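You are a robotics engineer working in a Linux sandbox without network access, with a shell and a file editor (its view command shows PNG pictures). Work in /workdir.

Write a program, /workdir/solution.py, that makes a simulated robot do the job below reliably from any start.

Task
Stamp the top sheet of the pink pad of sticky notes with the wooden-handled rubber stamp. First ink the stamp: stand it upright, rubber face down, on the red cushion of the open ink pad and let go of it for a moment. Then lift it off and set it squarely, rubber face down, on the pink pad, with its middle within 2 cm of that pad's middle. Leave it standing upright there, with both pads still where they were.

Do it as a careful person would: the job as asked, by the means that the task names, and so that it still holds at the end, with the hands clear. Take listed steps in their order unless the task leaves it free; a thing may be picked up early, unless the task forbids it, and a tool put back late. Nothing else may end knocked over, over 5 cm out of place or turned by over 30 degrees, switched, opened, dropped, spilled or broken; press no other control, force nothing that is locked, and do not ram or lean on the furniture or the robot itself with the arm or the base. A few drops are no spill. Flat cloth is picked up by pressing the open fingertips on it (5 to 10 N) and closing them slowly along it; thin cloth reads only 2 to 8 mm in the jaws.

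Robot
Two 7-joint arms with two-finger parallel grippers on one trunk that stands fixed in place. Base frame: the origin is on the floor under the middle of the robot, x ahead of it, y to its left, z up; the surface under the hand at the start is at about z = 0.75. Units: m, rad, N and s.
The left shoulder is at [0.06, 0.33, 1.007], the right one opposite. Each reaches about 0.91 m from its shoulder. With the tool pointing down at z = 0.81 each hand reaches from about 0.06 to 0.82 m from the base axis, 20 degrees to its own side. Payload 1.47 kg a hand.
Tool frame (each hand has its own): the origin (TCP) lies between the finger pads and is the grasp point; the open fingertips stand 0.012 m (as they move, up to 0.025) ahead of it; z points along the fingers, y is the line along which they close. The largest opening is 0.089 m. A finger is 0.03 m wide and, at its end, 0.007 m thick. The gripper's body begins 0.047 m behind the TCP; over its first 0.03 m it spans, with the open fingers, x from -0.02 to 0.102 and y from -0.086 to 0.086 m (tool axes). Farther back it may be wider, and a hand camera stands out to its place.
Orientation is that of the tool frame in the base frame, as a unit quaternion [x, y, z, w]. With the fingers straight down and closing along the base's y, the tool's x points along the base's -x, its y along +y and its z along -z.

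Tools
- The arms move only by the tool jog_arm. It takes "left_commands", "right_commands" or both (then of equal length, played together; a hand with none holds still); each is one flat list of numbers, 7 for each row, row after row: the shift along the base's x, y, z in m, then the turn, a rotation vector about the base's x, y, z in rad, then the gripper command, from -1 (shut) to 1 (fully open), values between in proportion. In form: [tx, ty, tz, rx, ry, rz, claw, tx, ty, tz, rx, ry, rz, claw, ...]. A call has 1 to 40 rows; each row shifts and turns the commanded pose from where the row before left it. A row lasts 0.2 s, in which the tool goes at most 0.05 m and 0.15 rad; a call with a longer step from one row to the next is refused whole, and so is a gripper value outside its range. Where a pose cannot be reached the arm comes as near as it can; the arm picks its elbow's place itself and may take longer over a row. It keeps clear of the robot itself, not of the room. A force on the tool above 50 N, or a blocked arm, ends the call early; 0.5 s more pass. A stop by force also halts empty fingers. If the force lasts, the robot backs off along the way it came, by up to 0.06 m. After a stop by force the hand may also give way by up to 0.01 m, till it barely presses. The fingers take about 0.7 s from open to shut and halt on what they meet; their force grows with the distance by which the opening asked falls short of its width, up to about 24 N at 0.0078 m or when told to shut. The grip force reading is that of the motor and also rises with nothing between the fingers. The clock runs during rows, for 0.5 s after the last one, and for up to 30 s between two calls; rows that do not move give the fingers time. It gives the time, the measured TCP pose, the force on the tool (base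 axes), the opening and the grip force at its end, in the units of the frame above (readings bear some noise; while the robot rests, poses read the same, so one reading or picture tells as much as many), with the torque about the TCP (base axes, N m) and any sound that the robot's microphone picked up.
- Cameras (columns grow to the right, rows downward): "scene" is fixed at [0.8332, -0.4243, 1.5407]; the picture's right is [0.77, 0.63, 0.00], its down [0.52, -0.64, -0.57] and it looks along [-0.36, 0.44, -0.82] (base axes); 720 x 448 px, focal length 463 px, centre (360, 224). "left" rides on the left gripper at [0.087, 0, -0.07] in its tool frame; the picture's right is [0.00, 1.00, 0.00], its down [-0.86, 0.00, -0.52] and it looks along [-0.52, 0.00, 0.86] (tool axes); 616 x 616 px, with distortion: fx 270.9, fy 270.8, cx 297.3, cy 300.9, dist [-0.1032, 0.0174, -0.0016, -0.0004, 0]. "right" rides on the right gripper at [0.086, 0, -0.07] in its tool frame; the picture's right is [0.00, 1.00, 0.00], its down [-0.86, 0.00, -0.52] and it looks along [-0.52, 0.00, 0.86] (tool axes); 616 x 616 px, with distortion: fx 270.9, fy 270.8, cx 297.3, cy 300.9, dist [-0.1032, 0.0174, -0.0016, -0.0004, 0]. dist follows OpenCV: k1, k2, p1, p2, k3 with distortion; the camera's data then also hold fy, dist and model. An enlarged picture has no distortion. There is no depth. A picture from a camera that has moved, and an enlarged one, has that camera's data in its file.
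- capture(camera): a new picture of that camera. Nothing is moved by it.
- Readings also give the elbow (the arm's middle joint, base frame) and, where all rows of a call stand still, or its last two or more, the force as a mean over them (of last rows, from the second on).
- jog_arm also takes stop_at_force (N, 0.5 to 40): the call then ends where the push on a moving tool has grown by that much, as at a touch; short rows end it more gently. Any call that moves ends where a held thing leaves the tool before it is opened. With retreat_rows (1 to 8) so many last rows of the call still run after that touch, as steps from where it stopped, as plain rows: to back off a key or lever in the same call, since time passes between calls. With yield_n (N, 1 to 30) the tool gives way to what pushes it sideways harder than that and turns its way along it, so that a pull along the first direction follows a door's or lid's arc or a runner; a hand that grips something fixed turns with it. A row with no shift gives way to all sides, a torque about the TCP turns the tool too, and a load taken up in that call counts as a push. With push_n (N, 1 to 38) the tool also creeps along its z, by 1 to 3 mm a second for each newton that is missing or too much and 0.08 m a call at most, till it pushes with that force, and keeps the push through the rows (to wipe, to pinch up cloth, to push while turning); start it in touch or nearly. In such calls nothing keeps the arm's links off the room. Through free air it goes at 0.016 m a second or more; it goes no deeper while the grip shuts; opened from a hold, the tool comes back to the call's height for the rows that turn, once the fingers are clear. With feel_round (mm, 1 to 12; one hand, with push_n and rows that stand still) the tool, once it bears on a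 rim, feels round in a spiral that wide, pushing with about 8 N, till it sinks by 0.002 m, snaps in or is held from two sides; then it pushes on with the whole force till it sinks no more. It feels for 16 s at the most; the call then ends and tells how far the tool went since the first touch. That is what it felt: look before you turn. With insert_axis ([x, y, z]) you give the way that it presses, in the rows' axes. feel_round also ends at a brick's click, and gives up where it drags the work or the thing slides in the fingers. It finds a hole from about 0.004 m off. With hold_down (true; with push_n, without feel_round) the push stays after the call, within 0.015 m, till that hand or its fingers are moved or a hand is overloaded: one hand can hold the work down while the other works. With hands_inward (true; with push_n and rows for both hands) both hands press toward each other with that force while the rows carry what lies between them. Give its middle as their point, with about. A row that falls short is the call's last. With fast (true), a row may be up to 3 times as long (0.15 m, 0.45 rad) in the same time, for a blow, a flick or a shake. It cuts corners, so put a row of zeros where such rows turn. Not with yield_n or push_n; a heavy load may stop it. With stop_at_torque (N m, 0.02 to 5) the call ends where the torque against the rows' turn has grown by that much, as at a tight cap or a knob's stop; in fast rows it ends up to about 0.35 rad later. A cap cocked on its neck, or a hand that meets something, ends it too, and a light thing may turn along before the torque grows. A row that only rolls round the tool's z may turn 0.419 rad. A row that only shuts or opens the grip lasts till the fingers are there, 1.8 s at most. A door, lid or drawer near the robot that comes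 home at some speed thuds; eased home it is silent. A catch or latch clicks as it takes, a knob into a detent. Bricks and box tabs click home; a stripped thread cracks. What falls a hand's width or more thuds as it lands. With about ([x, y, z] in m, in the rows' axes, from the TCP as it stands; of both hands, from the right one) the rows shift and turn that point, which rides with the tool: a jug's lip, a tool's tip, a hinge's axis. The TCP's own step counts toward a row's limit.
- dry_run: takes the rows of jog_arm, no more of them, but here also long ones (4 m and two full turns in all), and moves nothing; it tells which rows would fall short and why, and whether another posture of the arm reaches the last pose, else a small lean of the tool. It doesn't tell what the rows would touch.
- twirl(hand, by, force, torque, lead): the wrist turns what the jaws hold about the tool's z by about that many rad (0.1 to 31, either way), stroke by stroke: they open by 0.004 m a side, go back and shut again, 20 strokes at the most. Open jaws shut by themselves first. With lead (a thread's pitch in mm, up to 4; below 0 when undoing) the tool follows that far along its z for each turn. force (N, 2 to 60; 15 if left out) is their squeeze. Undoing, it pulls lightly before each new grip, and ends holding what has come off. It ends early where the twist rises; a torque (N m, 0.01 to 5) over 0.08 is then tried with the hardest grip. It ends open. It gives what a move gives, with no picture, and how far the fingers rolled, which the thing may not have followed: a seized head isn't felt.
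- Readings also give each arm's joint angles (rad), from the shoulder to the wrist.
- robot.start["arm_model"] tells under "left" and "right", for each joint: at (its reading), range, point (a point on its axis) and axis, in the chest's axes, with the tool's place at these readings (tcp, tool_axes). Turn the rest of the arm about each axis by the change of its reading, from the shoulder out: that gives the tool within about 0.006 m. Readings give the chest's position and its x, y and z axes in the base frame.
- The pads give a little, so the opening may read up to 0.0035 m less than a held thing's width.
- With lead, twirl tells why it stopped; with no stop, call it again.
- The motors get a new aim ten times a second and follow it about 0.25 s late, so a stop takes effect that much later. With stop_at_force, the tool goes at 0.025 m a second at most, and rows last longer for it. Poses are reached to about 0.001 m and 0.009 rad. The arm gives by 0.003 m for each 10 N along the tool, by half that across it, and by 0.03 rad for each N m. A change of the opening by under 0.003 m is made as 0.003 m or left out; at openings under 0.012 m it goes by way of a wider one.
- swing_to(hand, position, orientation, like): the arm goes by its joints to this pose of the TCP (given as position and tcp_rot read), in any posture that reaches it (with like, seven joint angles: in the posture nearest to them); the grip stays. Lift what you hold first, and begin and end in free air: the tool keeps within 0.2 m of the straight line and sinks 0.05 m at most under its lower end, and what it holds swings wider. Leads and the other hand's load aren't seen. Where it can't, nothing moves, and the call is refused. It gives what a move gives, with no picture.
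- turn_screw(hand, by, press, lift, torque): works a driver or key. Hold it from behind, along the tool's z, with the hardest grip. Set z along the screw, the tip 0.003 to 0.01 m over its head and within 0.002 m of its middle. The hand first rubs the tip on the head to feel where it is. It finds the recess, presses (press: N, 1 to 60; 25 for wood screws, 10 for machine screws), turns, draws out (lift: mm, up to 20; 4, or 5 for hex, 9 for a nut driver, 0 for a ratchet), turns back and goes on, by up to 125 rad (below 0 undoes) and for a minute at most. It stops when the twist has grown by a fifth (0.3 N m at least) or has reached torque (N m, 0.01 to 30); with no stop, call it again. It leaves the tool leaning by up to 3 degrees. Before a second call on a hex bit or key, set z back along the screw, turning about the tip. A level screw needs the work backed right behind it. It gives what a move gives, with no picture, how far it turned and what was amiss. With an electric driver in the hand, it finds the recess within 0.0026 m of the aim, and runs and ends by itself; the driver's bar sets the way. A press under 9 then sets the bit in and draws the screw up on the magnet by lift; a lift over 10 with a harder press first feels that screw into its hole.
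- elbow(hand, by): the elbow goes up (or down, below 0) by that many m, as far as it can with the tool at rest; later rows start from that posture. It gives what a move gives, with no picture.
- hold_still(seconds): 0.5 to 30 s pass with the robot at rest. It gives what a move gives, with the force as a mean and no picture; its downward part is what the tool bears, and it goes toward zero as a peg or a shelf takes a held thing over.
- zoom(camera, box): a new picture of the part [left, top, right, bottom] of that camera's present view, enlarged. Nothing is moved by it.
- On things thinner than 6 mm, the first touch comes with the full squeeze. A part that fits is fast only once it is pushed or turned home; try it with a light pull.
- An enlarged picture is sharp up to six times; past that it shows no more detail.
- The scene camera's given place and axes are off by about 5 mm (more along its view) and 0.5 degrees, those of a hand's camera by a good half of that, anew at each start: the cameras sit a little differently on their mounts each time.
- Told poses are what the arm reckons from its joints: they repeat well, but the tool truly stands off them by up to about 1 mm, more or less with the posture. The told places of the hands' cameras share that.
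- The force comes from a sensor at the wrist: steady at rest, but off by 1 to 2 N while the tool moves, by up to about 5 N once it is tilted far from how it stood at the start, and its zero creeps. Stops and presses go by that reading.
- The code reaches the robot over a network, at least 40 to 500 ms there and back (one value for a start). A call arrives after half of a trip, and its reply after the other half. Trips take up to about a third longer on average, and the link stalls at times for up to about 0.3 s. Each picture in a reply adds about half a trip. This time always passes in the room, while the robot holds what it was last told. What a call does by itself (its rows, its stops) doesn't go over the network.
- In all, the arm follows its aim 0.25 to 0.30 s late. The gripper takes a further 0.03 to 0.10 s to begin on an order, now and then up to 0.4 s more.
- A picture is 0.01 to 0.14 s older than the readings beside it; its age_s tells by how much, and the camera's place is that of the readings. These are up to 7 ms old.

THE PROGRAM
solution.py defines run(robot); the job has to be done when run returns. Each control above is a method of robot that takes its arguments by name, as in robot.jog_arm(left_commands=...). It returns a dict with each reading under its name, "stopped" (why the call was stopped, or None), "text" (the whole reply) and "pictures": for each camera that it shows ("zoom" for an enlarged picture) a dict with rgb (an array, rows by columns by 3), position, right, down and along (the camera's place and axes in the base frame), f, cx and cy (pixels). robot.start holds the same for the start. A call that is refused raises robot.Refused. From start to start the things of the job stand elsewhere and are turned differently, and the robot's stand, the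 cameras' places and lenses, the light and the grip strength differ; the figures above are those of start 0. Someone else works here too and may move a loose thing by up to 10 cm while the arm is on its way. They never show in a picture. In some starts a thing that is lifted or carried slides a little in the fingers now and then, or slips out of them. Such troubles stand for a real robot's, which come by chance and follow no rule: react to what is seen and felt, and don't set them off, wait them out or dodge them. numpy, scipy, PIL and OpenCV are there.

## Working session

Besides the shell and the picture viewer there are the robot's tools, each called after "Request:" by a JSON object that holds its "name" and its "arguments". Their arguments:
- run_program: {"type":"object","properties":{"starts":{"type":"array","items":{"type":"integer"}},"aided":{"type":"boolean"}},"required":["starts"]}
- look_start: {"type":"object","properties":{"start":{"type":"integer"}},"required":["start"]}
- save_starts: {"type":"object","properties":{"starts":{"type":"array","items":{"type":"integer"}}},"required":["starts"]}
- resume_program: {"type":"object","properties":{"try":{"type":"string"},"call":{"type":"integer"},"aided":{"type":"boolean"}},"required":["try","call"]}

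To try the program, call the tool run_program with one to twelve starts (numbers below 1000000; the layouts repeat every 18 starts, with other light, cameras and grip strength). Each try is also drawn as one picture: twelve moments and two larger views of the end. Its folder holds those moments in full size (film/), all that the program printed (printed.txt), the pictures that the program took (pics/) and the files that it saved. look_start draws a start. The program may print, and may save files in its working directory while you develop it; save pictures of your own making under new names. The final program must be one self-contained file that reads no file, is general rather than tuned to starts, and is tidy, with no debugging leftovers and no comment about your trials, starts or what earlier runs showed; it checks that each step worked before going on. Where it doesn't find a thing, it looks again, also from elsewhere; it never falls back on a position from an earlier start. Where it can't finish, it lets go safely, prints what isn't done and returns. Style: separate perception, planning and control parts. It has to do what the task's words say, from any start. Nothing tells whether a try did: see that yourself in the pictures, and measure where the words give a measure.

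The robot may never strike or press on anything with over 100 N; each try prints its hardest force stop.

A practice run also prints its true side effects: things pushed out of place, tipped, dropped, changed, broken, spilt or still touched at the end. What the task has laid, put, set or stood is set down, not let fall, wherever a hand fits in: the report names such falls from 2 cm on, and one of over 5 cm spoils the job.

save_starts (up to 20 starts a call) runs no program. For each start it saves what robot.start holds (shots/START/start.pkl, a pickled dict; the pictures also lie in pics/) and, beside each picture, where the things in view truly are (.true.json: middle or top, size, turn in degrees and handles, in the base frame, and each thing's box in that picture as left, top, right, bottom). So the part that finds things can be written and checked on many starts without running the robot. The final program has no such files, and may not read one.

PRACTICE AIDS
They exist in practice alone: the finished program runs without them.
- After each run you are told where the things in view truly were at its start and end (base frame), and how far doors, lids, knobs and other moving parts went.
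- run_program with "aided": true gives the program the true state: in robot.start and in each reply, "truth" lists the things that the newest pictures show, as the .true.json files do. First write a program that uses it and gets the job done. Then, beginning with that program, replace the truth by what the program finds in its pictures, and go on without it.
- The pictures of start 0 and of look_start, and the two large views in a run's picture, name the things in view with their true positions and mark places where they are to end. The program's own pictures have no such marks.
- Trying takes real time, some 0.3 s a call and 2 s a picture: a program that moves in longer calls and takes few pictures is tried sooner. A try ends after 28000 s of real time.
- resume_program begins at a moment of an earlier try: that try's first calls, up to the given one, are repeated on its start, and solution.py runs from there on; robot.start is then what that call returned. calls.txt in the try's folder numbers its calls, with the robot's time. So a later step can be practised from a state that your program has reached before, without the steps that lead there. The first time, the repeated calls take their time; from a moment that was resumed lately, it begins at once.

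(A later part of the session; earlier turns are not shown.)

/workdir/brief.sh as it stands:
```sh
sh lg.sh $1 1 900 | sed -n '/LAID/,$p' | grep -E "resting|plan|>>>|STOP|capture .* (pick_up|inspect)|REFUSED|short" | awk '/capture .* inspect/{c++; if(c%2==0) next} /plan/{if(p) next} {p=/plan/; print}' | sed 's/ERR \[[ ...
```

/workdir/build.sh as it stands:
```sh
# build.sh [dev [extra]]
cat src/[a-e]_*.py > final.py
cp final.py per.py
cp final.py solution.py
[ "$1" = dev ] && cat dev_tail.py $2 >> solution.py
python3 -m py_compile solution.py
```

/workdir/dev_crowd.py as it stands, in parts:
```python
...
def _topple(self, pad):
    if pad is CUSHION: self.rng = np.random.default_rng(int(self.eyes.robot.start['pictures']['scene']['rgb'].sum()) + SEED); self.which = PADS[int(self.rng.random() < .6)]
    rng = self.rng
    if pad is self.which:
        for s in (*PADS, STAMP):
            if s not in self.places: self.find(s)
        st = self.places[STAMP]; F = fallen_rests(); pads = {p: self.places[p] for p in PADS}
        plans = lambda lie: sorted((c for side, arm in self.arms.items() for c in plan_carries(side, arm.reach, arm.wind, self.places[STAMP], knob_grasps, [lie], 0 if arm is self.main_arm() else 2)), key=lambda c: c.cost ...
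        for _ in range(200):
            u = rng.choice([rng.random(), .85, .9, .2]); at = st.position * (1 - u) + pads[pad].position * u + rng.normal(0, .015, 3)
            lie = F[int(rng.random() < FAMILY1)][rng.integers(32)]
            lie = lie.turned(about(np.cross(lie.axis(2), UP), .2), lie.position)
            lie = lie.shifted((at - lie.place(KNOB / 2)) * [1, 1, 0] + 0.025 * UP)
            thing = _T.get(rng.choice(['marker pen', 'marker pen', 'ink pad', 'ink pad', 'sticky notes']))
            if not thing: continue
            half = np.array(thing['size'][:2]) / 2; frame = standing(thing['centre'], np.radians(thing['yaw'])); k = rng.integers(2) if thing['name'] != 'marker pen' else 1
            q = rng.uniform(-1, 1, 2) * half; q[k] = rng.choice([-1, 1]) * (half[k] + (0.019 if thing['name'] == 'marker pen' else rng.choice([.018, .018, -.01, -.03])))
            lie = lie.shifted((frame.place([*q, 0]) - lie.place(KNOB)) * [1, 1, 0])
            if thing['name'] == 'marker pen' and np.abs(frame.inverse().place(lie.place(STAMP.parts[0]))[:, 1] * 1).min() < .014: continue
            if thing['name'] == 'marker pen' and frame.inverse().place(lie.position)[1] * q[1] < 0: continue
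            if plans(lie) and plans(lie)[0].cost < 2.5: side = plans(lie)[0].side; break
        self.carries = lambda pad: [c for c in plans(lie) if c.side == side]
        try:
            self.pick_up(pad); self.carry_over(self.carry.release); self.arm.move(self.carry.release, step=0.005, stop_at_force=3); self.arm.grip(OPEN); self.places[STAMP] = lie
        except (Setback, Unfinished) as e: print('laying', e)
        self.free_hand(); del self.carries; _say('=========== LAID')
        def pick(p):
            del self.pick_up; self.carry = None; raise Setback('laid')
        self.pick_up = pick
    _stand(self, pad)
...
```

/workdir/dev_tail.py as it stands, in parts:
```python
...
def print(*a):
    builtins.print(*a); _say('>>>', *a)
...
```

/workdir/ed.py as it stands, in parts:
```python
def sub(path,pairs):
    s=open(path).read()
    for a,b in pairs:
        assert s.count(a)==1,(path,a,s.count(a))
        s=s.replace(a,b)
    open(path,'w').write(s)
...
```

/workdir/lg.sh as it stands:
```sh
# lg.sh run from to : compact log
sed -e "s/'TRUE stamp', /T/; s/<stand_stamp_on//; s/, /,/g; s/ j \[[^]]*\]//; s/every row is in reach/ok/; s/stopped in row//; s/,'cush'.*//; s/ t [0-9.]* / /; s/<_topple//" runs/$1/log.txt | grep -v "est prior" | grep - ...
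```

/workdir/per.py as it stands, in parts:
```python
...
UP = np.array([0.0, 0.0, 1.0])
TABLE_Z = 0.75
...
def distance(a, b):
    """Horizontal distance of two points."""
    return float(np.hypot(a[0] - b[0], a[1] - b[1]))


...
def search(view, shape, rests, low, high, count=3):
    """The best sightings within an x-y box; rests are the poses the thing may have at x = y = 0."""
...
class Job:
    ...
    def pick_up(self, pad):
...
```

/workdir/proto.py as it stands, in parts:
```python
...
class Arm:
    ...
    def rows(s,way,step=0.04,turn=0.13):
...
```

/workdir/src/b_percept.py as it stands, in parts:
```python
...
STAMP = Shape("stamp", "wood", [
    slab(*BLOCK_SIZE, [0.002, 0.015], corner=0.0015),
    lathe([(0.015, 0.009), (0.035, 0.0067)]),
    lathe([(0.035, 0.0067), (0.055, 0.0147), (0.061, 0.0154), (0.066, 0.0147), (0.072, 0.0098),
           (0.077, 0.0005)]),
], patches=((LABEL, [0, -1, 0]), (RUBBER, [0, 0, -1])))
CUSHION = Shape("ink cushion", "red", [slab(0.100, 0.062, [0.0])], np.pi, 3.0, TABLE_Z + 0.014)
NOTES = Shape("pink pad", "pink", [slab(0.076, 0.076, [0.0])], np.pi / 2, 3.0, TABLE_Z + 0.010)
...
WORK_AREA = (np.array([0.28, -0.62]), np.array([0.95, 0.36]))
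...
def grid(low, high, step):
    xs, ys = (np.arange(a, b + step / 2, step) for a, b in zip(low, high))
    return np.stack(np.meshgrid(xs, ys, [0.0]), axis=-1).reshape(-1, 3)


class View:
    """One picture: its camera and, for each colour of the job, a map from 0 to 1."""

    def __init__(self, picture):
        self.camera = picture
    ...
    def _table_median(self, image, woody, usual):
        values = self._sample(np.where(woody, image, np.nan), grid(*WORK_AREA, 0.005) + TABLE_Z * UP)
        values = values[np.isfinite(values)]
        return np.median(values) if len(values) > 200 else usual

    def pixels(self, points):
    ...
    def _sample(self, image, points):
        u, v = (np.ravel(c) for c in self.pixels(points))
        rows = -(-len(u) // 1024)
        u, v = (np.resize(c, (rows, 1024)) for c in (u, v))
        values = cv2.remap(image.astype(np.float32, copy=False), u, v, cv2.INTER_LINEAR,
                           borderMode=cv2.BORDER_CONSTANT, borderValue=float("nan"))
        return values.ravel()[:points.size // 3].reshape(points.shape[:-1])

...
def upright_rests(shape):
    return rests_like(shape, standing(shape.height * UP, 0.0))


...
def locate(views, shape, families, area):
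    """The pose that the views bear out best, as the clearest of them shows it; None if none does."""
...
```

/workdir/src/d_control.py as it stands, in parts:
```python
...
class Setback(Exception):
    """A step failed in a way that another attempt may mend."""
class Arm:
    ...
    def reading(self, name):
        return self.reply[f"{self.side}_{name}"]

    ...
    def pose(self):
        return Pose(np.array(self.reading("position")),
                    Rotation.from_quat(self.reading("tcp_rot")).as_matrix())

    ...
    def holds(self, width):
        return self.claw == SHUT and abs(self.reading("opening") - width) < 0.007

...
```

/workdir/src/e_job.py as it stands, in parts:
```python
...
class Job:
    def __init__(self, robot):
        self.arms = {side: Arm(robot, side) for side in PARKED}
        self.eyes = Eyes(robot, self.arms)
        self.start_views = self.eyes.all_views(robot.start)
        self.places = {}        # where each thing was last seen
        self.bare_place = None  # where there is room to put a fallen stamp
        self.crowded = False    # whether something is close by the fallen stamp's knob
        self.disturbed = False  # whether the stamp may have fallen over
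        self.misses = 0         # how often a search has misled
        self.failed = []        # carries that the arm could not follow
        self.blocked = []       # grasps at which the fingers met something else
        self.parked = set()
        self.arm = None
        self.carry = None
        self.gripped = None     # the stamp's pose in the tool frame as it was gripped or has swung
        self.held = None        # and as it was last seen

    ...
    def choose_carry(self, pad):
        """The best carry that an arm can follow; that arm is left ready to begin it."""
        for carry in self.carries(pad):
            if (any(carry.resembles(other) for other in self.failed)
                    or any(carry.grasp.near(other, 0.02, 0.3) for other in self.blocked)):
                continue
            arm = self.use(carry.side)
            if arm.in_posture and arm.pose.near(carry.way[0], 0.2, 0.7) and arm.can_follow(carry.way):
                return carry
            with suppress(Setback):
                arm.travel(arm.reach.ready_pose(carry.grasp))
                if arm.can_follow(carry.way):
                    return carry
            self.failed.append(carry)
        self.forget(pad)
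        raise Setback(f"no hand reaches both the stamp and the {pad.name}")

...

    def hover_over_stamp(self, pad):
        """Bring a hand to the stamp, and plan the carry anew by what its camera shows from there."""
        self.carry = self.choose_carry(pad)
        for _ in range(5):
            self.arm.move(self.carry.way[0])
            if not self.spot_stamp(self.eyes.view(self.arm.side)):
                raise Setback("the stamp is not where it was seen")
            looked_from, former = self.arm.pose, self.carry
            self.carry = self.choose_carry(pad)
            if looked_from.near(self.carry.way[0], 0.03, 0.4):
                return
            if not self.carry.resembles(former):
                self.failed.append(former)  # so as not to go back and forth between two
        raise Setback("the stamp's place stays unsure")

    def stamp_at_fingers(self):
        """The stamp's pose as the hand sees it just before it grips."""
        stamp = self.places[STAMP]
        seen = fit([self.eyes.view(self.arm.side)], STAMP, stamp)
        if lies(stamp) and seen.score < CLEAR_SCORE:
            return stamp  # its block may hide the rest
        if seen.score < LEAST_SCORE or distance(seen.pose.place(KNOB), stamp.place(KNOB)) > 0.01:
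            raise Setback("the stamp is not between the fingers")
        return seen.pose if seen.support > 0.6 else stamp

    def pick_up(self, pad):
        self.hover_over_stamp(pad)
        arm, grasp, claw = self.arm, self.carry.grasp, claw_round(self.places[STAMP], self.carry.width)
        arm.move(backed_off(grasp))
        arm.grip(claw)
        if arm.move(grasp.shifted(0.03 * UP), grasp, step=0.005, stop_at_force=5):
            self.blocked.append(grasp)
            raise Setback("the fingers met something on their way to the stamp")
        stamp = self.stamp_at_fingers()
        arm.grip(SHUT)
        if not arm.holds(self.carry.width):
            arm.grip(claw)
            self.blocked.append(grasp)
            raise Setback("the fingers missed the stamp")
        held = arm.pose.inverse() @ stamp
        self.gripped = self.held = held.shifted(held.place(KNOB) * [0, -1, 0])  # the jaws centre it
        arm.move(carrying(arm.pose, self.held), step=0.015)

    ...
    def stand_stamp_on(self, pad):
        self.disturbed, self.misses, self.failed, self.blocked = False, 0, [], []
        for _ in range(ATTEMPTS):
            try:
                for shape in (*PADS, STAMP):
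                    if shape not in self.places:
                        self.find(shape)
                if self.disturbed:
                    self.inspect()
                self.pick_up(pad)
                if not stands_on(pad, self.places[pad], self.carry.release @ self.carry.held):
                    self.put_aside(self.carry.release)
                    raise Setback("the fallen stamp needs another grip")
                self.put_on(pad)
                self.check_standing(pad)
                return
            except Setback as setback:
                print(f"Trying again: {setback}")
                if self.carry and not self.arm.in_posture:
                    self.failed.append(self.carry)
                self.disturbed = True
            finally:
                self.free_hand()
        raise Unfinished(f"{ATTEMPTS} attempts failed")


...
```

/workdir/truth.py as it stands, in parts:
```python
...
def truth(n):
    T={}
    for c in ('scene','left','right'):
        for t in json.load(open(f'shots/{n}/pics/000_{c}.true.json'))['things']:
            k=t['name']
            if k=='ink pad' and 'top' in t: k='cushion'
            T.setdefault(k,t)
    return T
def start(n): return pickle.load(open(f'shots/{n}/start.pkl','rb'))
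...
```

```bash
cd /workdir; cat > t25.py <<'E'
# start detection on saved starts
from dv import *; from truth import *; import os
from multiprocessing import Pool
def one(n):
    cv2.setNumThreads(1)
    T=truth(n); s=start(n); V=[View(s['pictures'][c]) for c in ('scene','left','right')]; out=[]
    for sh,t in ((CUSHION,T['cushion']),(NOTES,T['sticky notes']),(STAMP,T['rubber stamp'])):
        f=locate(V,sh,[upright_rests(sh)],WORK_AREA); c=t.get('top',t.get('centre'))
        out.append((distance(f.pose.position,c)*1000,f.score) if f else (999,0))
    return out
N=sorted(map(int,os.listdir('shots')))
with Pool(2) as p: R=np.array(p.map(one,N))
np.set_printoptions(suppress=True,precision=2)
for k,name in enumerate(('cushion','notes','stamp')): print(name,'err',np.percentile(R[:,k,0],[50,90,100]),'score',np.percentile(R[:,k,1],[0,5,25,50]),[N[i] for i in np.nonzero(R[:,k,0]>20)[0]])
E
sh build.sh; python3 t25.py
python3 - <<'E'
from ed import *
sub('src/b_percept.py',[
('''    return np.stack(np.meshgrid(xs, ys, [0.0]), axis=-1).reshape(-1, 3)

''','''    return np.stack(np.meshgrid(xs, ys, [0.0]), axis=-1).reshape(-1, 3)


TABLE_POINTS = np.array(sorted(grid(*WORK_AREA, 0.005) + TABLE_Z * UP,
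                               key=lambda point: distance(point, sum(WORK_AREA) / 2)))

'''),
('''        values = self._sample(np.where(woody, image, np.nan), grid(*WORK_AREA, 0.005) + TABLE_Z * UP)
        values = values[np.isfinite(values)]
        return np.median(values) if len(values) > 200 else usual
''','''        """Taken over the inner half of the table in view, as other wood may show beyond its edges."""
        values = self._sample(np.where(woody, image, np.nan), TABLE_POINTS)
        values = values[np.isfinite(values)]
        return np.median(values[:len(values) // 2]) if len(values) > 200 else usual
''')])
sub('src/d_control.py',[('abs(self.reading("opening") - width) < 0.007','abs(self.reading("opening") - width) < 0.009')])
sub('src/e_job.py',[
('''        self.blocked = []       # grasps at which the fingers met something else''','''        self.bad_grasps = []    # grasps that went wrong'''),
('for other in self.blocked)','for other in self.bad_grasps)'),
('''    def hover_over_stamp(self, pad):''','''    def give_up_grasp(self, reason):
        self.bad_grasps.append(self.carry.grasp)
        raise Setback(reason)

    def hover_over_stamp(self, pad):'''),
('''                raise Setback("the stamp is not where it was seen")''','''                self.give_up_grasp("the stamp is not where it was seen")'''),
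('''            self.blocked.append(grasp)
            raise Setback("the fingers met something on their way to the stamp")''','''            self.give_up_grasp("the fingers met something on their way to the stamp")'''),
('''            self.blocked.append(grasp)
            raise Setback("the fingers missed the stamp")''','''            self.give_up_grasp("the fingers missed the stamp")'''),
('''            raise Setback("the stamp is not between the fingers")''','''            self.give_up_grasp("the stamp is not between the fingers")'''),
('self.failed, self.blocked = False','self.failed, self.bad_grasps = False'),
])
E
sh build.sh; python3 t25.py; grep -n blocked src/*.py dev_*.py
```

```text
cushion err [ 4.47 13.14 18.01] score [0.74 0.93 0.96 0.98] []
notes err [ 5.22 11.83 18.57] score [0.38 0.98 0.99 1.  ] []
stamp err [ 5.4  13.2  21.25] score [0.62 0.76 0.85 0.9 ] [112]
cushion err [ 4.42 11.33 18.01] score [0.76 0.93 0.96 0.98] []
notes err [ 5.64 11.79 18.71] score [0.38 0.99 0.99 1.  ] []
stamp err [ 5.64 13.27 20.89] score [0.6  0.71 0.84 0.9 ] [112]
```

```bash
cd /workdir; sed -i 's/            if plans(lie) and plans(lie)\[0\].cost < 2.5/            if lie.position[1] > .13 or lie.position[0] < .36: continue\n            if plans(lie) and plans(lie)[0].cost < 2.5/' dev_crowd.py; sh build.sh dev dev_crowd.py
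```

```text
(no output)
```

Request:
{"name": "run_program", "arguments": {"starts": [242,243,244,245,246,247,248,249,250,251], "aided": true}}

```text
start 242: the program ran to its end; ended at 120 s after 68 calls; force stops 0; side effects: none; picture: runs/021_start242/film.png
truly, at the start (base frame, m): rubber stamp middle [0.532, -0.088, 0.789], turned -85.0 degrees; ink pad top [0.544, 0.021, 0.764], turned 75.0 degrees; sticky notes middle [0.773, -0.27, 0.755], turned -141.0 degrees; ink pad middle [0.509, 0.031, 0.758], turned 75.0 degrees; order card middle [0.718, 0.065, 0.75], its own corners [[0.685, 0.131, 0.75], [0.676, 0.004, 0.75], [0.751, -0.001, 0.75], [0.76, 0.126, 0.75]], 100% lying open; marker pen middle [0.515, -0.275, 0.759], turned -86.0 degrees
truly, at the end (base frame, m): rubber stamp middle [0.772, -0.271, 0.799], turned -139.0 degrees; ink pad top [0.544, 0.021, 0.764], turned 75.0 degrees; sticky notes middle [0.773, -0.27, 0.755], turned -141.0 degrees; marker pen middle [0.515, -0.275, 0.759], turned -86.0 degrees; order card middle [0.718, 0.065, 0.75], its own corners [[0.685, 0.131, 0.75], [0.676, 0.004, 0.75], [0.751, -0.001, 0.75], [0.76, 0.126, 0.75]], 100% lying open; ink pad middle [0.509, 0.031, 0.758], turned 75.0 degrees
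laying the right hand fell short
Trying again: laid
Done: the inked stamp stands on the pink pad.

start 243: the program ran to its end; ended at 219 s after 120 calls; force stops 0; side effects: none; picture: runs/021_start243/film.png
truly, at the start (base frame, m): rubber stamp middle [0.407, 0.015, 0.789], turned -85.0 degrees; ink pad top [0.609, -0.012, 0.764], turned 51.0 degrees; sticky notes middle [0.59, -0.279, 0.755], turned 130.0 degrees; marker pen middle [0.372, -0.12, 0.759], turned -86.0 degrees; ink pad middle [0.581, 0.011, 0.758], turned 51.0 degrees; order card middle [0.768, 0.115, 0.75], its own corners [[0.735, 0.181, 0.75], [0.726, 0.054, 0.75], [0.801, 0.049, 0.75], [0.81, 0.176, 0.75]], 100% lying open
truly, at the end (base frame, m): rubber stamp middle [0.59, -0.279, 0.799], turned 129.0 degrees; ink pad top [0.61, -0.012, 0.764], turned 50.0 degrees; sticky notes middle [0.59, -0.279, 0.755], turned 130.0 degrees; marker pen middle [0.372, -0.12, 0.759], turned -86.0 degrees; ink pad middle [0.582, 0.011, 0.758], turned 50.0 degrees
Trying again: laid
Trying again: the fingers missed the stamp
Trying again: the fingers met something on their way to the stamp
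Trying again: stopped in row 6 (left hand): the held thing left the tool; the commanded pose is now the measured one
Done: the inked stamp stands on the pink pad.

start 244: the program ran to its end; ended at 132 s after 68 calls; force stops 0; side effects: none; picture: runs/021_start244/film.png
truly, at the start (base frame, m): rubber stamp middle [0.525, -0.156, 0.789], turned -85.0 degrees; ink pad top [0.752, -0.089, 0.764], turned 152.0 degrees; sticky notes middle [0.732, -0.31, 0.755], turned 176.0 degrees; marker pen middle [0.515, -0.297, 0.759], turned -86.0 degrees; order card middle [0.718, 0.115, 0.75], its own corners [[0.685, 0.181, 0.75], [0.676, 0.054, 0.75], [0.751, 0.049, 0.75], [0.76, 0.176, 0.75]], 100% lying open; ink pad middle [0.735, -0.121, 0.758], turned 152.0 degrees
truly, at the end (base frame, m): rubber stamp middle [0.732, -0.31, 0.799], turned -3.0 degrees; ink pad top [0.752, -0.089, 0.764], turned 152.0 degrees; sticky notes middle [0.732, -0.31, 0.755], turned 176.0 degrees; marker pen middle [0.515, -0.297, 0.759], turned -86.0 degrees; ink pad middle [0.735, -0.121, 0.758], turned 152.0 degrees
Trying again: laid
Done: the inked stamp stands on the pink pad.

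start 245: the program ran to its end; ended at 180 s after 111 calls; force stops 0; side effects: none; picture: runs/021_start245/film.png
truly, at the start (base frame, m): rubber stamp middle [0.62, -0.12, 0.789], turned -85.0 degrees; ink pad top [0.508, 0.199, 0.764], turned -173.0 degrees; sticky notes middle [0.587, -0.221, 0.755], turned 113.0 degrees; marker pen middle [0.465, -0.124, 0.759], turned -86.0 degrees; ink pad middle [0.513, 0.163, 0.758], turned -173.0 degrees; order card middle [0.668, 0.165, 0.75], its own corners [[0.635, 0.231, 0.75], [0.626, 0.104, 0.75], [0.701, 0.099, 0.75], [0.71, 0.226, 0.75]], 100% lying open
truly, at the end (base frame, m): rubber stamp middle [0.586, -0.223, 0.799], turned -157.0 degrees; ink pad top [0.509, 0.199, 0.764], turned -173.0 degrees; sticky notes middle [0.587, -0.221, 0.755], turned 113.0 degrees; marker pen middle [0.465, -0.124, 0.759], turned -86.0 degrees; ink pad middle [0.513, 0.163, 0.758], turned -173.0 degrees; order card middle [0.668, 0.165, 0.75], its own corners [[0.635, 0.231, 0.75], [0.626, 0.104, 0.75], [0.701, 0.099, 0.75], [0.71, 0.226, 0.75]], 100% lying open
Trying again: laid
Trying again: the fallen stamp needs another grip
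Trying again: stopped in row 10 (right hand): the held thing left the tool; the commanded pose is now the measured one
Done: the inked stamp stands on the pink pad.

start 246: the program ran to its end; ended at 169 s after 105 calls; force stops 0; side effects: none; picture: runs/021_start246/film.png
truly, at the start (base frame, m): rubber stamp middle [0.632, -0.228, 0.789], turned -85.0 degrees; ink pad top [0.553, 0.136, 0.764], turned -57.0 degrees; sticky notes middle [0.677, -0.07, 0.755], turned -99.0 degrees; marker pen middle [0.515, -0.192, 0.759], turned -86.0 degrees; ink pad middle [0.583, 0.156, 0.758], turned -57.0 degrees; order card middle [0.718, 0.165, 0.75], its own corners [[0.685, 0.231, 0.75], [0.676, 0.104, 0.75], [0.751, 0.099, 0.75], [0.76, 0.226, 0.75]], 100% lying open
truly, at the end (base frame, m): rubber stamp middle [0.676, -0.069, 0.799], turned 82.0 degrees; sticky notes middle [0.677, -0.07, 0.755], turned -99.0 degrees; marker pen middle [0.512, -0.192, 0.759], turned -80.0 degrees; ink pad middle [0.583, 0.156, 0.758], turned -57.0 degrees; order card middle [0.718, 0.165, 0.75], its own corners [[0.685, 0.231, 0.75], [0.676, 0.104, 0.75], [0.751, 0.099, 0.75], [0.76, 0.226, 0.75]], 100% lying open
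Trying again: laid
Trying again: the fallen stamp needs another grip
Trying again: stopped in row 6 (left hand): the held thing left the tool; the commanded pose is now the measured one
Done: the inked stamp stands on the pink pad.

start 247: the program ran to its end; ended at 156 s after 102 calls; force stops 0; side effects: none; picture: runs/021_start247/film.png
truly, at the start (base frame, m): rubber stamp middle [0.513, -0.055, 0.789], turned -85.0 degrees; ink pad top [0.601, 0.059, 0.764], turned 9.0 degrees; sticky notes middle [0.689, -0.281, 0.755], turned 52.0 degrees; ink pad middle [0.595, 0.095, 0.758], turned 9.0 degrees; marker pen middle [0.459, -0.07, 0.759], turned -86.0 degrees; order card middle [0.718, 0.165, 0.75], its own corners [[0.685, 0.231, 0.75], [0.676, 0.104, 0.75], [0.751, 0.099, 0.75], [0.76, 0.226, 0.75]], 100% lying open
truly, at the end (base frame, m): rubber stamp middle [0.687, -0.28, 0.799], turned 52.0 degrees; ink pad top [0.601, 0.059, 0.764], turned 9.0 degrees; sticky notes middle [0.689, -0.281, 0.755], turned 52.0 degrees; marker pen middle [0.459, -0.07, 0.759], turned -86.0 degrees; ink pad middle [0.595, 0.095, 0.758], turned 9.0 degrees
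Trying again: stopped in row 6 (right hand): the held thing left the tool; the commanded pose is now the measured one
Trying again: laid
Trying again: stopped in row 6 (right hand): the held thing left the tool; the commanded pose is now the measured one
Done: the inked stamp stands on the pink pad.

start 248: the program ran to its end; ended at 152 s after 84 calls; force stops 0; side effects: none; picture: runs/021_start248/film.png
truly, at the start (base frame, m): rubber stamp middle [0.668, -0.13, 0.789], turned -85.0 degrees; ink pad top [0.612, 0.13, 0.764], turned 36.0 degrees; sticky notes middle [0.82, -0.125, 0.755], turned -72.0 degrees; marker pen middle [0.565, -0.162, 0.759], turned -86.0 degrees; ink pad middle [0.59, 0.159, 0.758], turned 36.0 degrees; order card middle [0.768, 0.165, 0.75], its own corners [[0.735, 0.231, 0.75], [0.726, 0.104, 0.75], [0.801, 0.099, 0.75], [0.81, 0.226, 0.75]], 100% lying open
truly, at the end (base frame, m): rubber stamp middle [0.817, -0.121, 0.799], turned 18.0 degrees; ink pad top [0.612, 0.13, 0.764], turned 36.0 degrees; sticky notes middle [0.82, -0.125, 0.755], turned -72.0 degrees; marker pen middle [0.556, -0.165, 0.759], turned -73.0 degrees; order card middle [0.768, 0.165, 0.75], its own corners [[0.735, 0.231, 0.75], [0.726, 0.104, 0.75], [0.801, 0.099, 0.75], [0.81, 0.226, 0.75]], 100% lying open; ink pad middle [0.59, 0.159, 0.758], turned 36.0 degrees
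Trying again: laid
Trying again: stopped in row 5 (right hand): the held thing left the tool; the commanded pose is now the measured one
Done: the inked stamp stands on the pink pad.

start 249: the program ran to its end; ended at 210 s after 111 calls; force stops 0; side effects: none; picture: runs/021_start249/film.png
truly, at the start (base frame, m): rubber stamp middle [0.566, -0.323, 0.789], turned -85.0 degrees; ink pad top [0.521, 0.046, 0.764], turned -177.0 degrees; sticky notes middle [0.624, -0.423, 0.755], turned 42.0 degrees; ink pad middle [0.523, 0.01, 0.758], turned -177.0 degrees; marker pen middle [0.515, -0.285, 0.759], turned -86.0 degrees; order card middle [0.718, 0.065, 0.75], its own corners [[0.685, 0.131, 0.75], [0.676, 0.004, 0.75], [0.751, -0.001, 0.75], [0.76, 0.126, 0.75]], 100% lying open
truly, at the end (base frame, m): rubber stamp middle [0.626, -0.422, 0.799], turned 40.0 degrees; ink pad top [0.521, 0.046, 0.764], turned -177.0 degrees; sticky notes middle [0.624, -0.423, 0.755], turned 42.0 degrees; marker pen middle [0.515, -0.285, 0.759], turned -86.0 degrees
Trying again: laid
Trying again: stopped in row 6 (right hand): the held thing left the tool; the commanded pose is now the measured one
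Trying again: the fallen stamp needs another grip
Done: the inked stamp stands on the pink pad.

start 250: the program ran to its end; ended at 157 s after 87 calls; force stops 0; side effects: none; picture: runs/021_start250/film.png
truly, at the start (base frame, m): rubber stamp middle [0.676, 0.076, 0.789], turned -85.0 degrees; ink pad top [0.559, 0.132, 0.764], turned -6.0 degrees; sticky notes middle [0.604, -0.144, 0.755], turned 101.0 degrees; ink pad middle [0.563, 0.168, 0.758], turned -6.0 degrees; marker pen middle [0.442, -0.07, 0.759], turned -86.0 degrees; order card middle [0.768, 0.165, 0.75], its own corners [[0.735, 0.231, 0.75], [0.726, 0.104, 0.75], [0.801, 0.099, 0.75], [0.81, 0.226, 0.75]], 100% lying open
truly, at the end (base frame, m): rubber stamp middle [0.603, -0.142, 0.799], turned 11.0 degrees; sticky notes middle [0.604, -0.144, 0.755], turned 101.0 degrees; marker pen middle [0.428, -0.071, 0.758], turned -85.0 degrees; ink pad middle [0.563, 0.168, 0.758], turned -6.0 degrees; order card middle [0.768, 0.165, 0.75], its own corners [[0.735, 0.231, 0.75], [0.726, 0.104, 0.75], [0.801, 0.099, 0.75], [0.81, 0.226, 0.75]], 100% lying open
Trying again: laid
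Trying again: the fallen stamp needs another grip
Done: the inked stamp stands on the pink pad.

start 251: the program ran to its end; ended at 162 s after 90 calls; force stops 0; side effects: none; picture: runs/021_start251/film.png
truly, at the start (base frame, m): rubber stamp middle [0.599, -0.092, 0.789], turned -85.0 degrees; ink pad top [0.535, 0.101, 0.764], turned -138.0 degrees; sticky notes middle [0.689, -0.103, 0.755], turned -81.0 degrees; marker pen middle [0.515, -0.212, 0.759], turned -86.0 degrees; ink pad middle [0.559, 0.074, 0.758], turned -138.0 degrees; order card middle [0.718, 0.065, 0.75], its own corners [[0.685, 0.131, 0.75], [0.676, 0.004, 0.75], [0.751, -0.001, 0.75], [0.76, 0.126, 0.75]], 100% lying open
truly, at the end (base frame, m): rubber stamp middle [0.694, -0.105, 0.799], turned 100.0 degrees; ink pad top [0.535, 0.101, 0.764], turned -138.0 degrees; sticky notes middle [0.689, -0.103, 0.755], turned -81.0 degrees; order card middle [0.718, 0.065, 0.75], its own corners [[0.685, 0.131, 0.75], [0.676, 0.004, 0.75], [0.751, -0.001, 0.75], [0.76, 0.126, 0.75]], 100% lying open; marker pen middle [0.515, -0.212, 0.759], turned -86.0 degrees; ink pad middle [0.559, 0.074, 0.758], turned -138.0 degrees
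Trying again: laid
Trying again: the stamp does not stand in the middle of the pink pad
Done: the inked stamp stands on the pink pad.
```

```bash
cd /workdir; for s in 243 245 246 247 248 249 251; do echo "== $s"; sh brief.sh 021_start$s 50 | grep -v "capture right inspect"; done
```

```text
== 243
>>> Trying again: laid
 est resting stamp [0.469,-0.061,0.771] yaw 3 tilt 96 knob err [-1,2,-1] true tilt 89 score 0.63
 plan right w60 crowded 1 heading 70 lean 0->0 wind -2.51->-0.28 slack 0.228 0.213 cost 1.26
>>> Trying again: the fingers missed the stamp
 est resting stamp [0.502,-0.153,0.767] yaw -28 tilt 92 knob err [-3,-1,-1] true tilt 89 score 0.59
 plan left w31 crowded 0 heading 70 lean -65->27 wind -1.19->-1.30 slack 0.123 0.059 cost 2.53
70 jog_a l pick_up [0.536,-0.085,0.781] open 0.052 0.1 F [0.4,0.3,1.8] STOP 22 (left hand): the force on the tool changed by as much as was asked; th
>>> Trying again: the fingers met something on their way to the stamp
 est resting stamp [0.505,-0.15,0.769] yaw 13 tilt 94 knob err [-1,2,-1] true tilt 89 score 0.67
 plan left w31 crowded 0 heading 50 lean -60->34 wind -1.55->-2.27 slack 0.050 0.120 cost 3.43
92 jog_a l pick_up [0.538,-0.088,0.866] open 0.0 19.8 F [0.2,0.6,1.4] STOP 6 (left hand): the held thing left the tool; the commanded pose is now the
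>>> Trying again: 6 (left hand): the held thing left the tool; the commanded pose is now the measured one
 est resting stamp [0.532,-0.081,0.748] yaw -15 tilt 0 knob err [-2,-2,-2] true tilt 0 score 0.81
 plan right w31 crowded 0 heading -140 lean 10->10 wind 0.21->-0.01 slack 0.144 0.146 cost 0.13
114 jog_a r put_on [0.587,-0.28,0.824] open 0.0311 27.5 F [0.4,0.2,0.7] STOP 9 
>>> Done: the inked stamp stands on the pink pad.
== 245
>>> Trying again: laid
 est resting stamp [0.381,-0.138,0.772] yaw -68 tilt 96 knob err [3,3,-1] true tilt 89 score 0.59
 plan right w60 crowded 1 heading -140 lean 0->0 wind 0.15->2.55 slack 0.341 0.145 cost 1.04
53 jog_a r put_aside [0.567,-0.052,0.79] open 0.0626 26.5 F [-0.3,0.1,0.1] STOP 20 
>>> Trying again: the fallen stamp needs another grip
 est resting stamp [0.577,-0.051,0.767] yaw -27 tilt 88 knob err [-4,0,3] true tilt 89 score 0.56
 plan right w31 crowded 0 heading 180 lean -65->23 wind -0.56->-1.43 slack 0.324 0.158 cost 0.78
77 jog_a r carry_over<hover_over [0.531,-0.101,0.866] open 0.0 22.0 F [-0.8,0.1,-0.1] STOP 10 (right hand): the held thing left the tool; the command
>>> Trying again: 10 (right hand): the held thing left the tool; the commanded pose is now the measured one
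 est resting stamp [0.519,-0.052,0.765] yaw -129 tilt 87 knob err [-2,2,2] true tilt 89 score 0.72
 plan right w31 crowded 0 heading 130 lean -65->22 wind -1.55->-1.37 slack 0.138 0.152 cost 0.66
105 jog_a r put_on [0.584,-0.222,0.844] open 0.0297 27.8 F [-0.7,-0.4,0.5] STOP 7 
>>> Done: the inked stamp stands on the pink pad.
== 246
>>> Trying again: laid
 est resting stamp [0.592,-0.161,0.765] yaw 53 tilt 86 knob err [0,1,4] true tilt 89 score 0.67
 plan right w60 crowded 1 heading 160 lean 0->0 wind -0.67->-0.55 slack 0.172 0.145 cost 0.57
32 jog_a r put_aside [0.579,-0.072,0.788] open 0.0624 25.4 F [0.1,-0.1,0.1] STOP 20 
>>> Trying again: the fallen stamp needs another grip
 est resting stamp [0.583,-0.072,0.765] yaw 94 tilt 88 knob err [-1,1,1] true tilt 89 score 0.64
 plan left w31 crowded 0 heading 170 lean -65->23 wind 0.54->0.93 slack 0.257 0.123 cost 2.28
55 jog_a l pick_up [0.511,-0.06,0.865] open 0.0 21.1 F [0.1,0.4,0.5] STOP 6 (left hand): the held thing left the tool; the commanded pose is now the 
>>> Trying again: 6 (left hand): the held thing left the tool; the commanded pose is now the measured one
 est resting stamp [0.498,-0.073,0.748] yaw 65 tilt 0 knob err [-2,-1,-2] true tilt 0 score 0.69
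 plan right w31 crowded 0 heading -80 lean 10->10 wind 1.21->2.00 slack 0.196 0.061 cost 0.31
79 jog_a r put_on [0.554,0.135,0.826] open 0.0312 26.4 F [0.2,-0.1,0.8] STOP 8 
 plan right w31 crowded 0 heading -20 lean 10->10 wind 2.04->1.66 slack 0.063 0.055 cost 0.17
99 jog_a r put_on [0.675,-0.069,0.825] open 0.0307 25.8 F [0.2,-0.1,0.0] STOP 9 
>>> Done: the inked stamp stands on the pink pad.
== 247
>>> Trying again: laid
 est resting stamp [0.609,-0.228,0.765] yaw 37 tilt 81 knob err [1,-3,1] true tilt 81 score 0.61
 plan right w60 crowded 1 heading -60 lean 0->-0 wind 1.93->0.55 slack 0.163 0.146 cost 0.88
71 jog_a r pick_up [0.611,-0.233,0.86] open 0.0 21.6 F [-0.3,0.0,-0.2] STOP 6 (right hand): the held thing left the tool; the commanded pose is now t
>>> Trying again: 6 (right hand): the held thing left the tool; the commanded pose is now the measured one
 est resting stamp [0.591,-0.191,0.766] yaw 142 tilt 91 knob err [2,-2,-1] true tilt 89 score 0.75
 plan right w31 crowded 0 heading -80 lean -65->26 wind 1.61->2.37 slack 0.096 0.203 cost 1.06
96 jog_a r put_on [0.677,-0.276,0.832] open 0.0305 28.5 F [0.1,0.3,0.9] STOP 9 
>>> Done: the inked stamp stands on the pink pad.
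== 248
>>> Trying again: laid
 est resting stamp [0.619,-0.131,0.766] yaw -1 tilt 89 knob err [1,1,1] true tilt 89 score 0.71
 plan right w60 crowded 1 heading 140 lean 0->0 wind -1.05->-0.39 slack 0.135 0.073 cost 0.64
32 jog_a r pick_up [0.612,-0.127,0.853] open 0.0 19.6 F [0.8,0.1,0.0] STOP 5 (right hand): the held thing left the tool; the commanded pose is now th
>>> Trying again: 5 (right hand): the held thing left the tool; the commanded pose is now the measured one
 est resting stamp [0.632,-0.14,0.766] yaw -13 tilt 89 knob err [1,2,1] true tilt 89 score 0.66
 plan right w31 crowded 0 heading 150 lean -65->24 wind -0.95->-1.59 slack 0.230 0.044 cost 1.17
57 jog_a r put_on [0.62,0.122,0.836] open 0.0305 27.4 F [0.6,1.6,0.4] STOP 8 
 plan right w31 crowded 0 heading 80 lean 35->35 wind -2.44->-2.45 slack 0.101 0.032 cost 1.62
78 jog_a r put_on [0.82,-0.13,0.826] open 0.0305 28.1 F [0.3,1.7,0.4] STOP 8 
>>> Done: the inked stamp stands on the pink pad.
== 249
>>> Trying again: laid
 est resting stamp [0.568,-0.075,0.783] yaw -68 tilt 104 knob err [-2,4,-1] true tilt 104 score 0.74
 plan right w30 crowded 1 heading 110 lean 0->0 wind -1.70->-0.55 slack 0.155 0.066 cost 0.76
54 jog_a r pick_up [0.567,-0.067,0.873] open 0.0 20.0 F [-0.3,-0.3,-0.2] STOP 6 (right hand): the held thing left the tool; the commanded pose is now
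>>> Trying again: 6 (right hand): the held thing left the tool; the commanded pose is now the measured one
 est resting stamp [0.588,-0.067,0.783] yaw 140 tilt 104 knob err [-1,3,0] true tilt 104 score 0.67
 plan right w30 crowded 1 heading 140 lean 0->-0 wind -1.17->-0.54 slack 0.138 0.111 cost 0.59
76 jog_a r put_aside [0.633,-0.111,0.786] open 0.0299 27.8 F [-0.2,-0.2,0.2] STOP 20 
>>> Trying again: the fallen stamp needs another grip
 est resting stamp [0.641,-0.111,0.784] yaw 169 tilt 108 knob err [-2,3,1] true tilt 108 score 0.67
 plan right w31 crowded 0 heading 170 lean -65->43 wind -0.60->-2.24 slack 0.284 0.246 cost 1.68
105 jog_a r put_on [0.615,-0.43,0.833] open 0.0302 27.6 F [0.0,-0.4,0.6] STOP 9 
>>> Done: the inked stamp stands on the pink pad.
== 251
>>> Trying again: laid
 est resting stamp [0.474,0.028,0.758] yaw 37 tilt 0 knob err [-4,1,2] true tilt 21 score 0.37
 plan right w31 crowded 0 heading -120 lean 10->10 wind 0.33->1.78 slack 0.131 0.062 cost 0.24
58 jog_a r put_on [0.688,-0.101,0.83] open 0.0304 27.6 F [0.3,0.3,0.5] STOP 8 
>>> Trying again: the stamp does not stand in the middle of the pink pad
 est resting stamp [0.7,-0.101,0.763] yaw 99 tilt 0 knob err [-1,2,3] true tilt 0 score 0.91
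 plan right w31 crowded 0 heading -50 lean 10->10 wind 1.92->1.92 slack 0.056 0.067 cost 0.18
84 jog_a r put_on [0.692,-0.104,0.827] open 0.0313 28.0 F [0.2,-0.1,0.3] STOP 9 
>>> Done: the inked stamp stands on the pink pad.
```

```bash
cd /workdir; cat > t26.py <<'E'
import glob,re,collections
C=collections.Counter(); S=collections.Counter(); rows=collections.defaultdict(list); per=[]
for f in sorted(glob.glob('runs/0[12]*/log.txt')):
    kind=None; seq=''
    for l in open(f):
        m=re.search(r'plan \w+ (w\d+)?.*lean (-?\d+)->',l)
        if m: plan=('block' if m[1] in('w60','w30') else 'lying knob' if int(m[2])<-40 else 'upright')
        m=re.match(r'\d+ jog_a \w pick_up.* open ([\d.]+) ([\d.]+)',l)
        if m and float(m[2])>15 and float(m[1])>.02 and kind is None: kind=plan; C[kind]+=1; seq+=kind[0]
        if 'jog_a' in l and 'left the tool' in l and kind: S[kind]+=1; rows[kind].append(l.split()[3].split('<')[0][:5]+re.search(r'row (\d+)',l)[1]); seq+='!'
        if 'free_hand' in l or 'let_go' in l or '_topple' in l and 'open 0.08' in l: kind=None
    per.append(f.split('/')[1][4:].replace('start','')+':'+seq)
print(C,S); [print(k,v) for k,v in rows.items()]; print(' '.join(per))
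E
python3 t26.py
```

```text
Counter({'upright': 164, 'lying knob': 107, 'block': 13}) Counter({'lying knob': 16, 'upright': 14, 'block': 3})
lying knob ['carry23', 'carry18', 'pick_3', 'pick_7', 'carry8', 'carry28', 'carry1', 'carry10', 'carry20', 'free_2', 'pick_6', 'carry16', 'pick_6', 'pick_6', 'carry10', 'pick_6']
upright ['carry11', 'carry16', 'carry6', 'carry15', 'carry12', 'carry7', 'carry10', 'carry16', 'carry13', 'carry29', 'carry1', 'carry16', 'carry7', 'carry6']
block ['pick_6', 'pick_5', 'pick_6']
0:uul 1:uu 2:uu 3:llu 1:luuu 2:ulu 4:uuu 5:u 6:ulu 7:luu 8:ull 9:uuu 10:ulul 11:uu 12:ull 13:ulul 14:l!uu 4:ull 5:ll!uluu 6:lulu 7:llu 9:llu 15:uu 16:uu 17:uu 19:uu!u 200:uu 201:uu!l 22:u!lu!ul 23:uu 25:uu 27:uu 30:uu 34:uu 202:ull 203:llu 204:uu 205:ulul 206:ullu 207:ull 208:uu 209:l!ululu 210:ul 211:lulu!u 19:u!l!lu 201:uu!l 209:l!lu!l 210:ullu 212:ull!l!ulu 213:ull!l 214:llu 215:lulu 216:ull 217:ullu 218:uuu 219:ul!!u 220:uu 221:uu 222:uu 223:uu!u!l 224:uu 225:uu 226:uu 227:uu 228:u!l! 229:uu 230:uuu 231:uu 232:uu 233:uu 228:u!l!lu!u 234:ulbbl 235:uu 236:ulbbl 237:lblu 238:ullu 239:ulbl 240:l 241:ll!lu 242:luu 243:ull!u 244:llu 245:ulbl!l 246:lbl!uu 247:u!ulb!l 248:lb!lu 249:ulb!bl 250:ulbl 251:uluu
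```

```bash
cd /workdir; rm -rf src_v10; cp -r src src_v10; sh build.sh dev dev_topple.py
```

```text
(no output)
```

Request:
{"name": "run_program", "arguments": {"starts": [252,253,254,255,256,257,258,259], "aided": true}}

```text
start 252: the program ran to its end; ended at 327 s after 190 calls; force stops 0; side effects: marker black was pushed out of place; picture: runs/022_start252/film.png
truly, at the start (base frame, m): rubber stamp middle [0.581, -0.066, 0.789], turned -85.0 degrees; ink pad top [0.535, 0.1, 0.764], turned -45.0 degrees; sticky notes middle [0.769, -0.144, 0.755], turned -160.0 degrees; marker pen middle [0.515, -0.162, 0.759], turned -86.0 degrees; ink pad middle [0.561, 0.126, 0.758], turned -45.0 degrees; order card middle [0.718, 0.165, 0.75], its own corners [[0.685, 0.231, 0.75], [0.676, 0.104, 0.75], [0.751, 0.099, 0.75], [0.76, 0.226, 0.75]], 100% lying open
truly, at the end (base frame, m): rubber stamp middle [0.771, -0.146, 0.799], turned 19.0 degrees; ink pad top [0.533, 0.103, 0.764], turned -46.0 degrees; sticky notes middle [0.769, -0.144, 0.755], turned -160.0 degrees; marker pen middle [0.486, -0.176, 0.758], turned -54.0 degrees; order card middle [0.718, 0.165, 0.75], its own corners [[0.685, 0.231, 0.75], [0.676, 0.104, 0.75], [0.751, 0.099, 0.75], [0.76, 0.226, 0.75]], 100% lying open; ink pad middle [0.559, 0.128, 0.758], turned -46.0 degrees
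Trying again: laid
Trying again: the stamp is not between the fingers
Trying again: the fingers missed the stamp
Trying again: the fallen stamp needs another grip
Trying again: stopped in row 1 (right hand): the held thing left the tool; the commanded pose is now the measured one
Trying again: stopped in row 1 (right hand): the held thing left the tool; the commanded pose is now the measured one
Trying again: the fallen stamp needs another grip
Done: the inked stamp stands on the pink pad.

start 253: the program ran to its end; ended at 179 s after 91 calls; force stops 0; side effects: none; picture: runs/022_start253/film.png
truly, at the start (base frame, m): rubber stamp middle [0.517, -0.083, 0.789], turned -85.0 degrees; ink pad top [0.543, 0.13, 0.764], turned 76.0 degrees; sticky notes middle [0.645, -0.119, 0.755], turned -140.0 degrees; marker pen middle [0.399, -0.12, 0.759], turned -86.0 degrees; ink pad middle [0.508, 0.139, 0.758], turned 76.0 degrees; order card middle [0.668, 0.115, 0.75], its own corners [[0.635, 0.181, 0.75], [0.626, 0.054, 0.75], [0.701, 0.049, 0.75], [0.71, 0.176, 0.75]], 100% lying open
truly, at the end (base frame, m): rubber stamp middle [0.646, -0.118, 0.799], turned 42.0 degrees; ink pad top [0.543, 0.13, 0.764], turned 76.0 degrees; sticky notes middle [0.645, -0.119, 0.755], turned -140.0 degrees; marker pen middle [0.399, -0.12, 0.759], turned -86.0 degrees; order card middle [0.668, 0.115, 0.75], its own corners [[0.635, 0.181, 0.75], [0.626, 0.054, 0.75], [0.701, 0.049, 0.75], [0.71, 0.176, 0.75]], 100% lying open; ink pad middle [0.508, 0.139, 0.758], turned 76.0 degrees
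Trying again: laid
Trying again: the fallen stamp needs another grip
Done: the inked stamp stands on the pink pad.

start 254: the program ran to its end; ended at 118 s after 67 calls; force stops 0; side effects: none; picture: runs/022_start254/film.png
truly, at the start (base frame, m): rubber stamp middle [0.608, 0.014, 0.789], turned -85.0 degrees; ink pad top [0.486, 0.079, 0.764], turned -164.0 degrees; sticky notes middle [0.595, -0.279, 0.755], turned -23.0 degrees; marker pen middle [0.381, -0.12, 0.759], turned -86.0 degrees; ink pad middle [0.496, 0.044, 0.758], turned -164.0 degrees; order card middle [0.668, 0.115, 0.75], its own corners [[0.635, 0.181, 0.75], [0.626, 0.054, 0.75], [0.701, 0.049, 0.75], [0.71, 0.176, 0.75]], 100% lying open
truly, at the end (base frame, m): rubber stamp middle [0.598, -0.277, 0.799], turned 156.0 degrees; ink pad top [0.486, 0.079, 0.764], turned -164.0 degrees; sticky notes middle [0.595, -0.279, 0.755], turned -23.0 degrees; marker pen middle [0.381, -0.12, 0.759], turned -86.0 degrees; ink pad middle [0.496, 0.044, 0.758], turned -164.0 degrees; order card middle [0.668, 0.115, 0.75], its own corners [[0.635, 0.181, 0.75], [0.626, 0.054, 0.75], [0.701, 0.049, 0.75], [0.71, 0.176, 0.75]], 100% lying open
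Trying again: laid
Done: the inked stamp stands on the pink pad.

start 255: the program ran to its end; ended at 368 s after 200 calls; force stops 0; side effects: none; picture: runs/022_start255/film.png
truly, at the start (base frame, m): rubber stamp middle [0.698, 0.026, 0.789], turned -85.0 degrees; ink pad top [0.619, 0.178, 0.764], turned 110.0 degrees; sticky notes middle [0.579, -0.282, 0.755], turned 118.0 degrees; marker pen middle [0.432, -0.07, 0.759], turned -86.0 degrees; ink pad middle [0.585, 0.166, 0.758], turned 110.0 degrees; order card middle [0.718, 0.165, 0.75], its own corners [[0.685, 0.231, 0.75], [0.676, 0.104, 0.75], [0.751, 0.099, 0.75], [0.76, 0.226, 0.75]], 100% lying open
truly, at the end (base frame, m): rubber stamp middle [0.58, -0.284, 0.799], turned -151.0 degrees; ink pad top [0.619, 0.178, 0.764], turned 110.0 degrees; sticky notes middle [0.579, -0.282, 0.755], turned 118.0 degrees; marker pen middle [0.432, -0.07, 0.759], turned -86.0 degrees
laying no hand reaches both the stamp and the pink pad
Trying again: laid
Trying again: stopped in row 17 (right hand): the held thing left the tool; the commanded pose is now the measured one
Trying again: the fallen stamp needs another grip
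Trying again: stopped in row 11 (right hand): the held thing left the tool; the commanded pose is now the measured one
Trying again: the fallen stamp needs another grip
Trying again: stopped in row 6 (right hand): the held thing left the tool; the commanded pose is now the measured one
Trying again: the fingers met something on their way to the stamp
Trying again: stopped in row 5 (right hand): the held thing left the tool; the commanded pose is now the measured one
Done: the inked stamp stands on the pink pad.

start 256: the program ran to its end; ended at 147 s after 91 calls; force stops 0; side effects: none; picture: runs/022_start256/film.png
truly, at the start (base frame, m): rubber stamp middle [0.762, -0.101, 0.789], turned -85.0 degrees; ink pad top [0.559, 0.093, 0.764], turned 123.0 degrees; sticky notes middle [0.573, -0.458, 0.755], turned -46.0 degrees; ink pad middle [0.529, 0.073, 0.758], turned 123.0 degrees; marker pen middle [0.515, -0.25, 0.759], turned -86.0 degrees; order card middle [0.718, 0.115, 0.75], its own corners [[0.685, 0.181, 0.75], [0.676, 0.054, 0.75], [0.751, 0.049, 0.75], [0.76, 0.176, 0.75]], 100% lying open
truly, at the end (base frame, m): rubber stamp middle [0.571, -0.462, 0.799], turned 134.0 degrees; ink pad top [0.559, 0.093, 0.764], turned 123.0 degrees; sticky notes middle [0.573, -0.458, 0.755], turned -46.0 degrees; marker pen middle [0.515, -0.25, 0.759], turned -86.0 degrees
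Trying again: laid
Trying again: the fallen stamp needs another grip
Done: the inked stamp stands on the pink pad.

start 257: the program ran to its end; ended at 86 s after 57 calls; force stops 0; side effects: none; picture: runs/022_start257/film.png
truly, at the start (base frame, m): rubber stamp middle [0.558, -0.025, 0.789], turned -85.0 degrees; ink pad top [0.722, -0.057, 0.764], turned -75.0 degrees; sticky notes middle [0.66, -0.431, 0.755], turned 155.0 degrees; marker pen middle [0.515, -0.272, 0.759], turned -86.0 degrees; order card middle [0.718, 0.115, 0.75], its own corners [[0.685, 0.181, 0.75], [0.676, 0.054, 0.75], [0.751, 0.049, 0.75], [0.76, 0.176, 0.75]], 100% lying open; ink pad middle [0.757, -0.047, 0.758], turned -75.0 degrees
truly, at the end (base frame, m): rubber stamp middle [0.66, -0.43, 0.799], turned -24.0 degrees; ink pad top [0.722, -0.057, 0.764], turned -75.0 degrees; sticky notes middle [0.66, -0.431, 0.755], turned 155.0 degrees; marker pen middle [0.515, -0.272, 0.759], turned -86.0 degrees
laying no hand reaches both the stamp and the pink pad
Trying again: laid
Done: the inked stamp stands on the pink pad.

start 258: the program ran to its end; ended at 175 s after 88 calls; force stops 0; side effects: none; picture: runs/022_start258/film.png
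truly, at the start (base frame, m): rubber stamp middle [0.626, -0.057, 0.789], turned -85.0 degrees; ink pad top [0.597, 0.079, 0.764], turned 64.0 degrees; sticky notes middle [0.697, -0.415, 0.755], turned 155.0 degrees; marker pen middle [0.565, -0.171, 0.759], turned -86.0 degrees; ink pad middle [0.564, 0.095, 0.758], turned 64.0 degrees; order card middle [0.768, 0.115, 0.75], its own corners [[0.735, 0.181, 0.75], [0.726, 0.054, 0.75], [0.801, 0.049, 0.75], [0.81, 0.176, 0.75]], 100% lying open
truly, at the end (base frame, m): rubber stamp middle [0.698, -0.415, 0.799], turned 155.0 degrees; ink pad top [0.597, 0.079, 0.764], turned 64.0 degrees; sticky notes middle [0.697, -0.415, 0.755], turned 155.0 degrees; marker pen middle [0.565, -0.171, 0.759], turned -86.0 degrees
Trying again: laid
Trying again: the fallen stamp needs another grip
Done: the inked stamp stands on the pink pad.

start 259: the program ran to its end; ended at 123 s after 71 calls; force stops 0; side effects: none; picture: runs/022_start259/film.png
truly, at the start (base frame, m): rubber stamp middle [0.647, 0.09, 0.789], turned -85.0 degrees; ink pad top [0.432, 0.132, 0.764], turned -90.0 degrees; sticky notes middle [0.74, -0.031, 0.755], turned 143.0 degrees; marker pen middle [0.408, -0.12, 0.759], turned -86.0 degrees; ink pad middle [0.468, 0.132, 0.758], turned -90.0 degrees
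truly, at the end (base frame, m): rubber stamp middle [0.741, -0.029, 0.799], turned -126.0 degrees; ink pad top [0.432, 0.132, 0.764], turned -90.0 degrees; sticky notes middle [0.74, -0.031, 0.755], turned 143.0 degrees; order card middle [0.768, 0.115, 0.75], its own corners [[0.735, 0.181, 0.75], [0.726, 0.054, 0.75], [0.801, 0.049, 0.75], [0.81, 0.176, 0.75]], 100% lying open; ink pad middle [0.468, 0.132, 0.758], turned -90.0 degrees; marker pen middle [0.408, -0.12, 0.759], turned -86.0 degrees
Trying again: laid
Done: the inked stamp stands on the pink pad.
```

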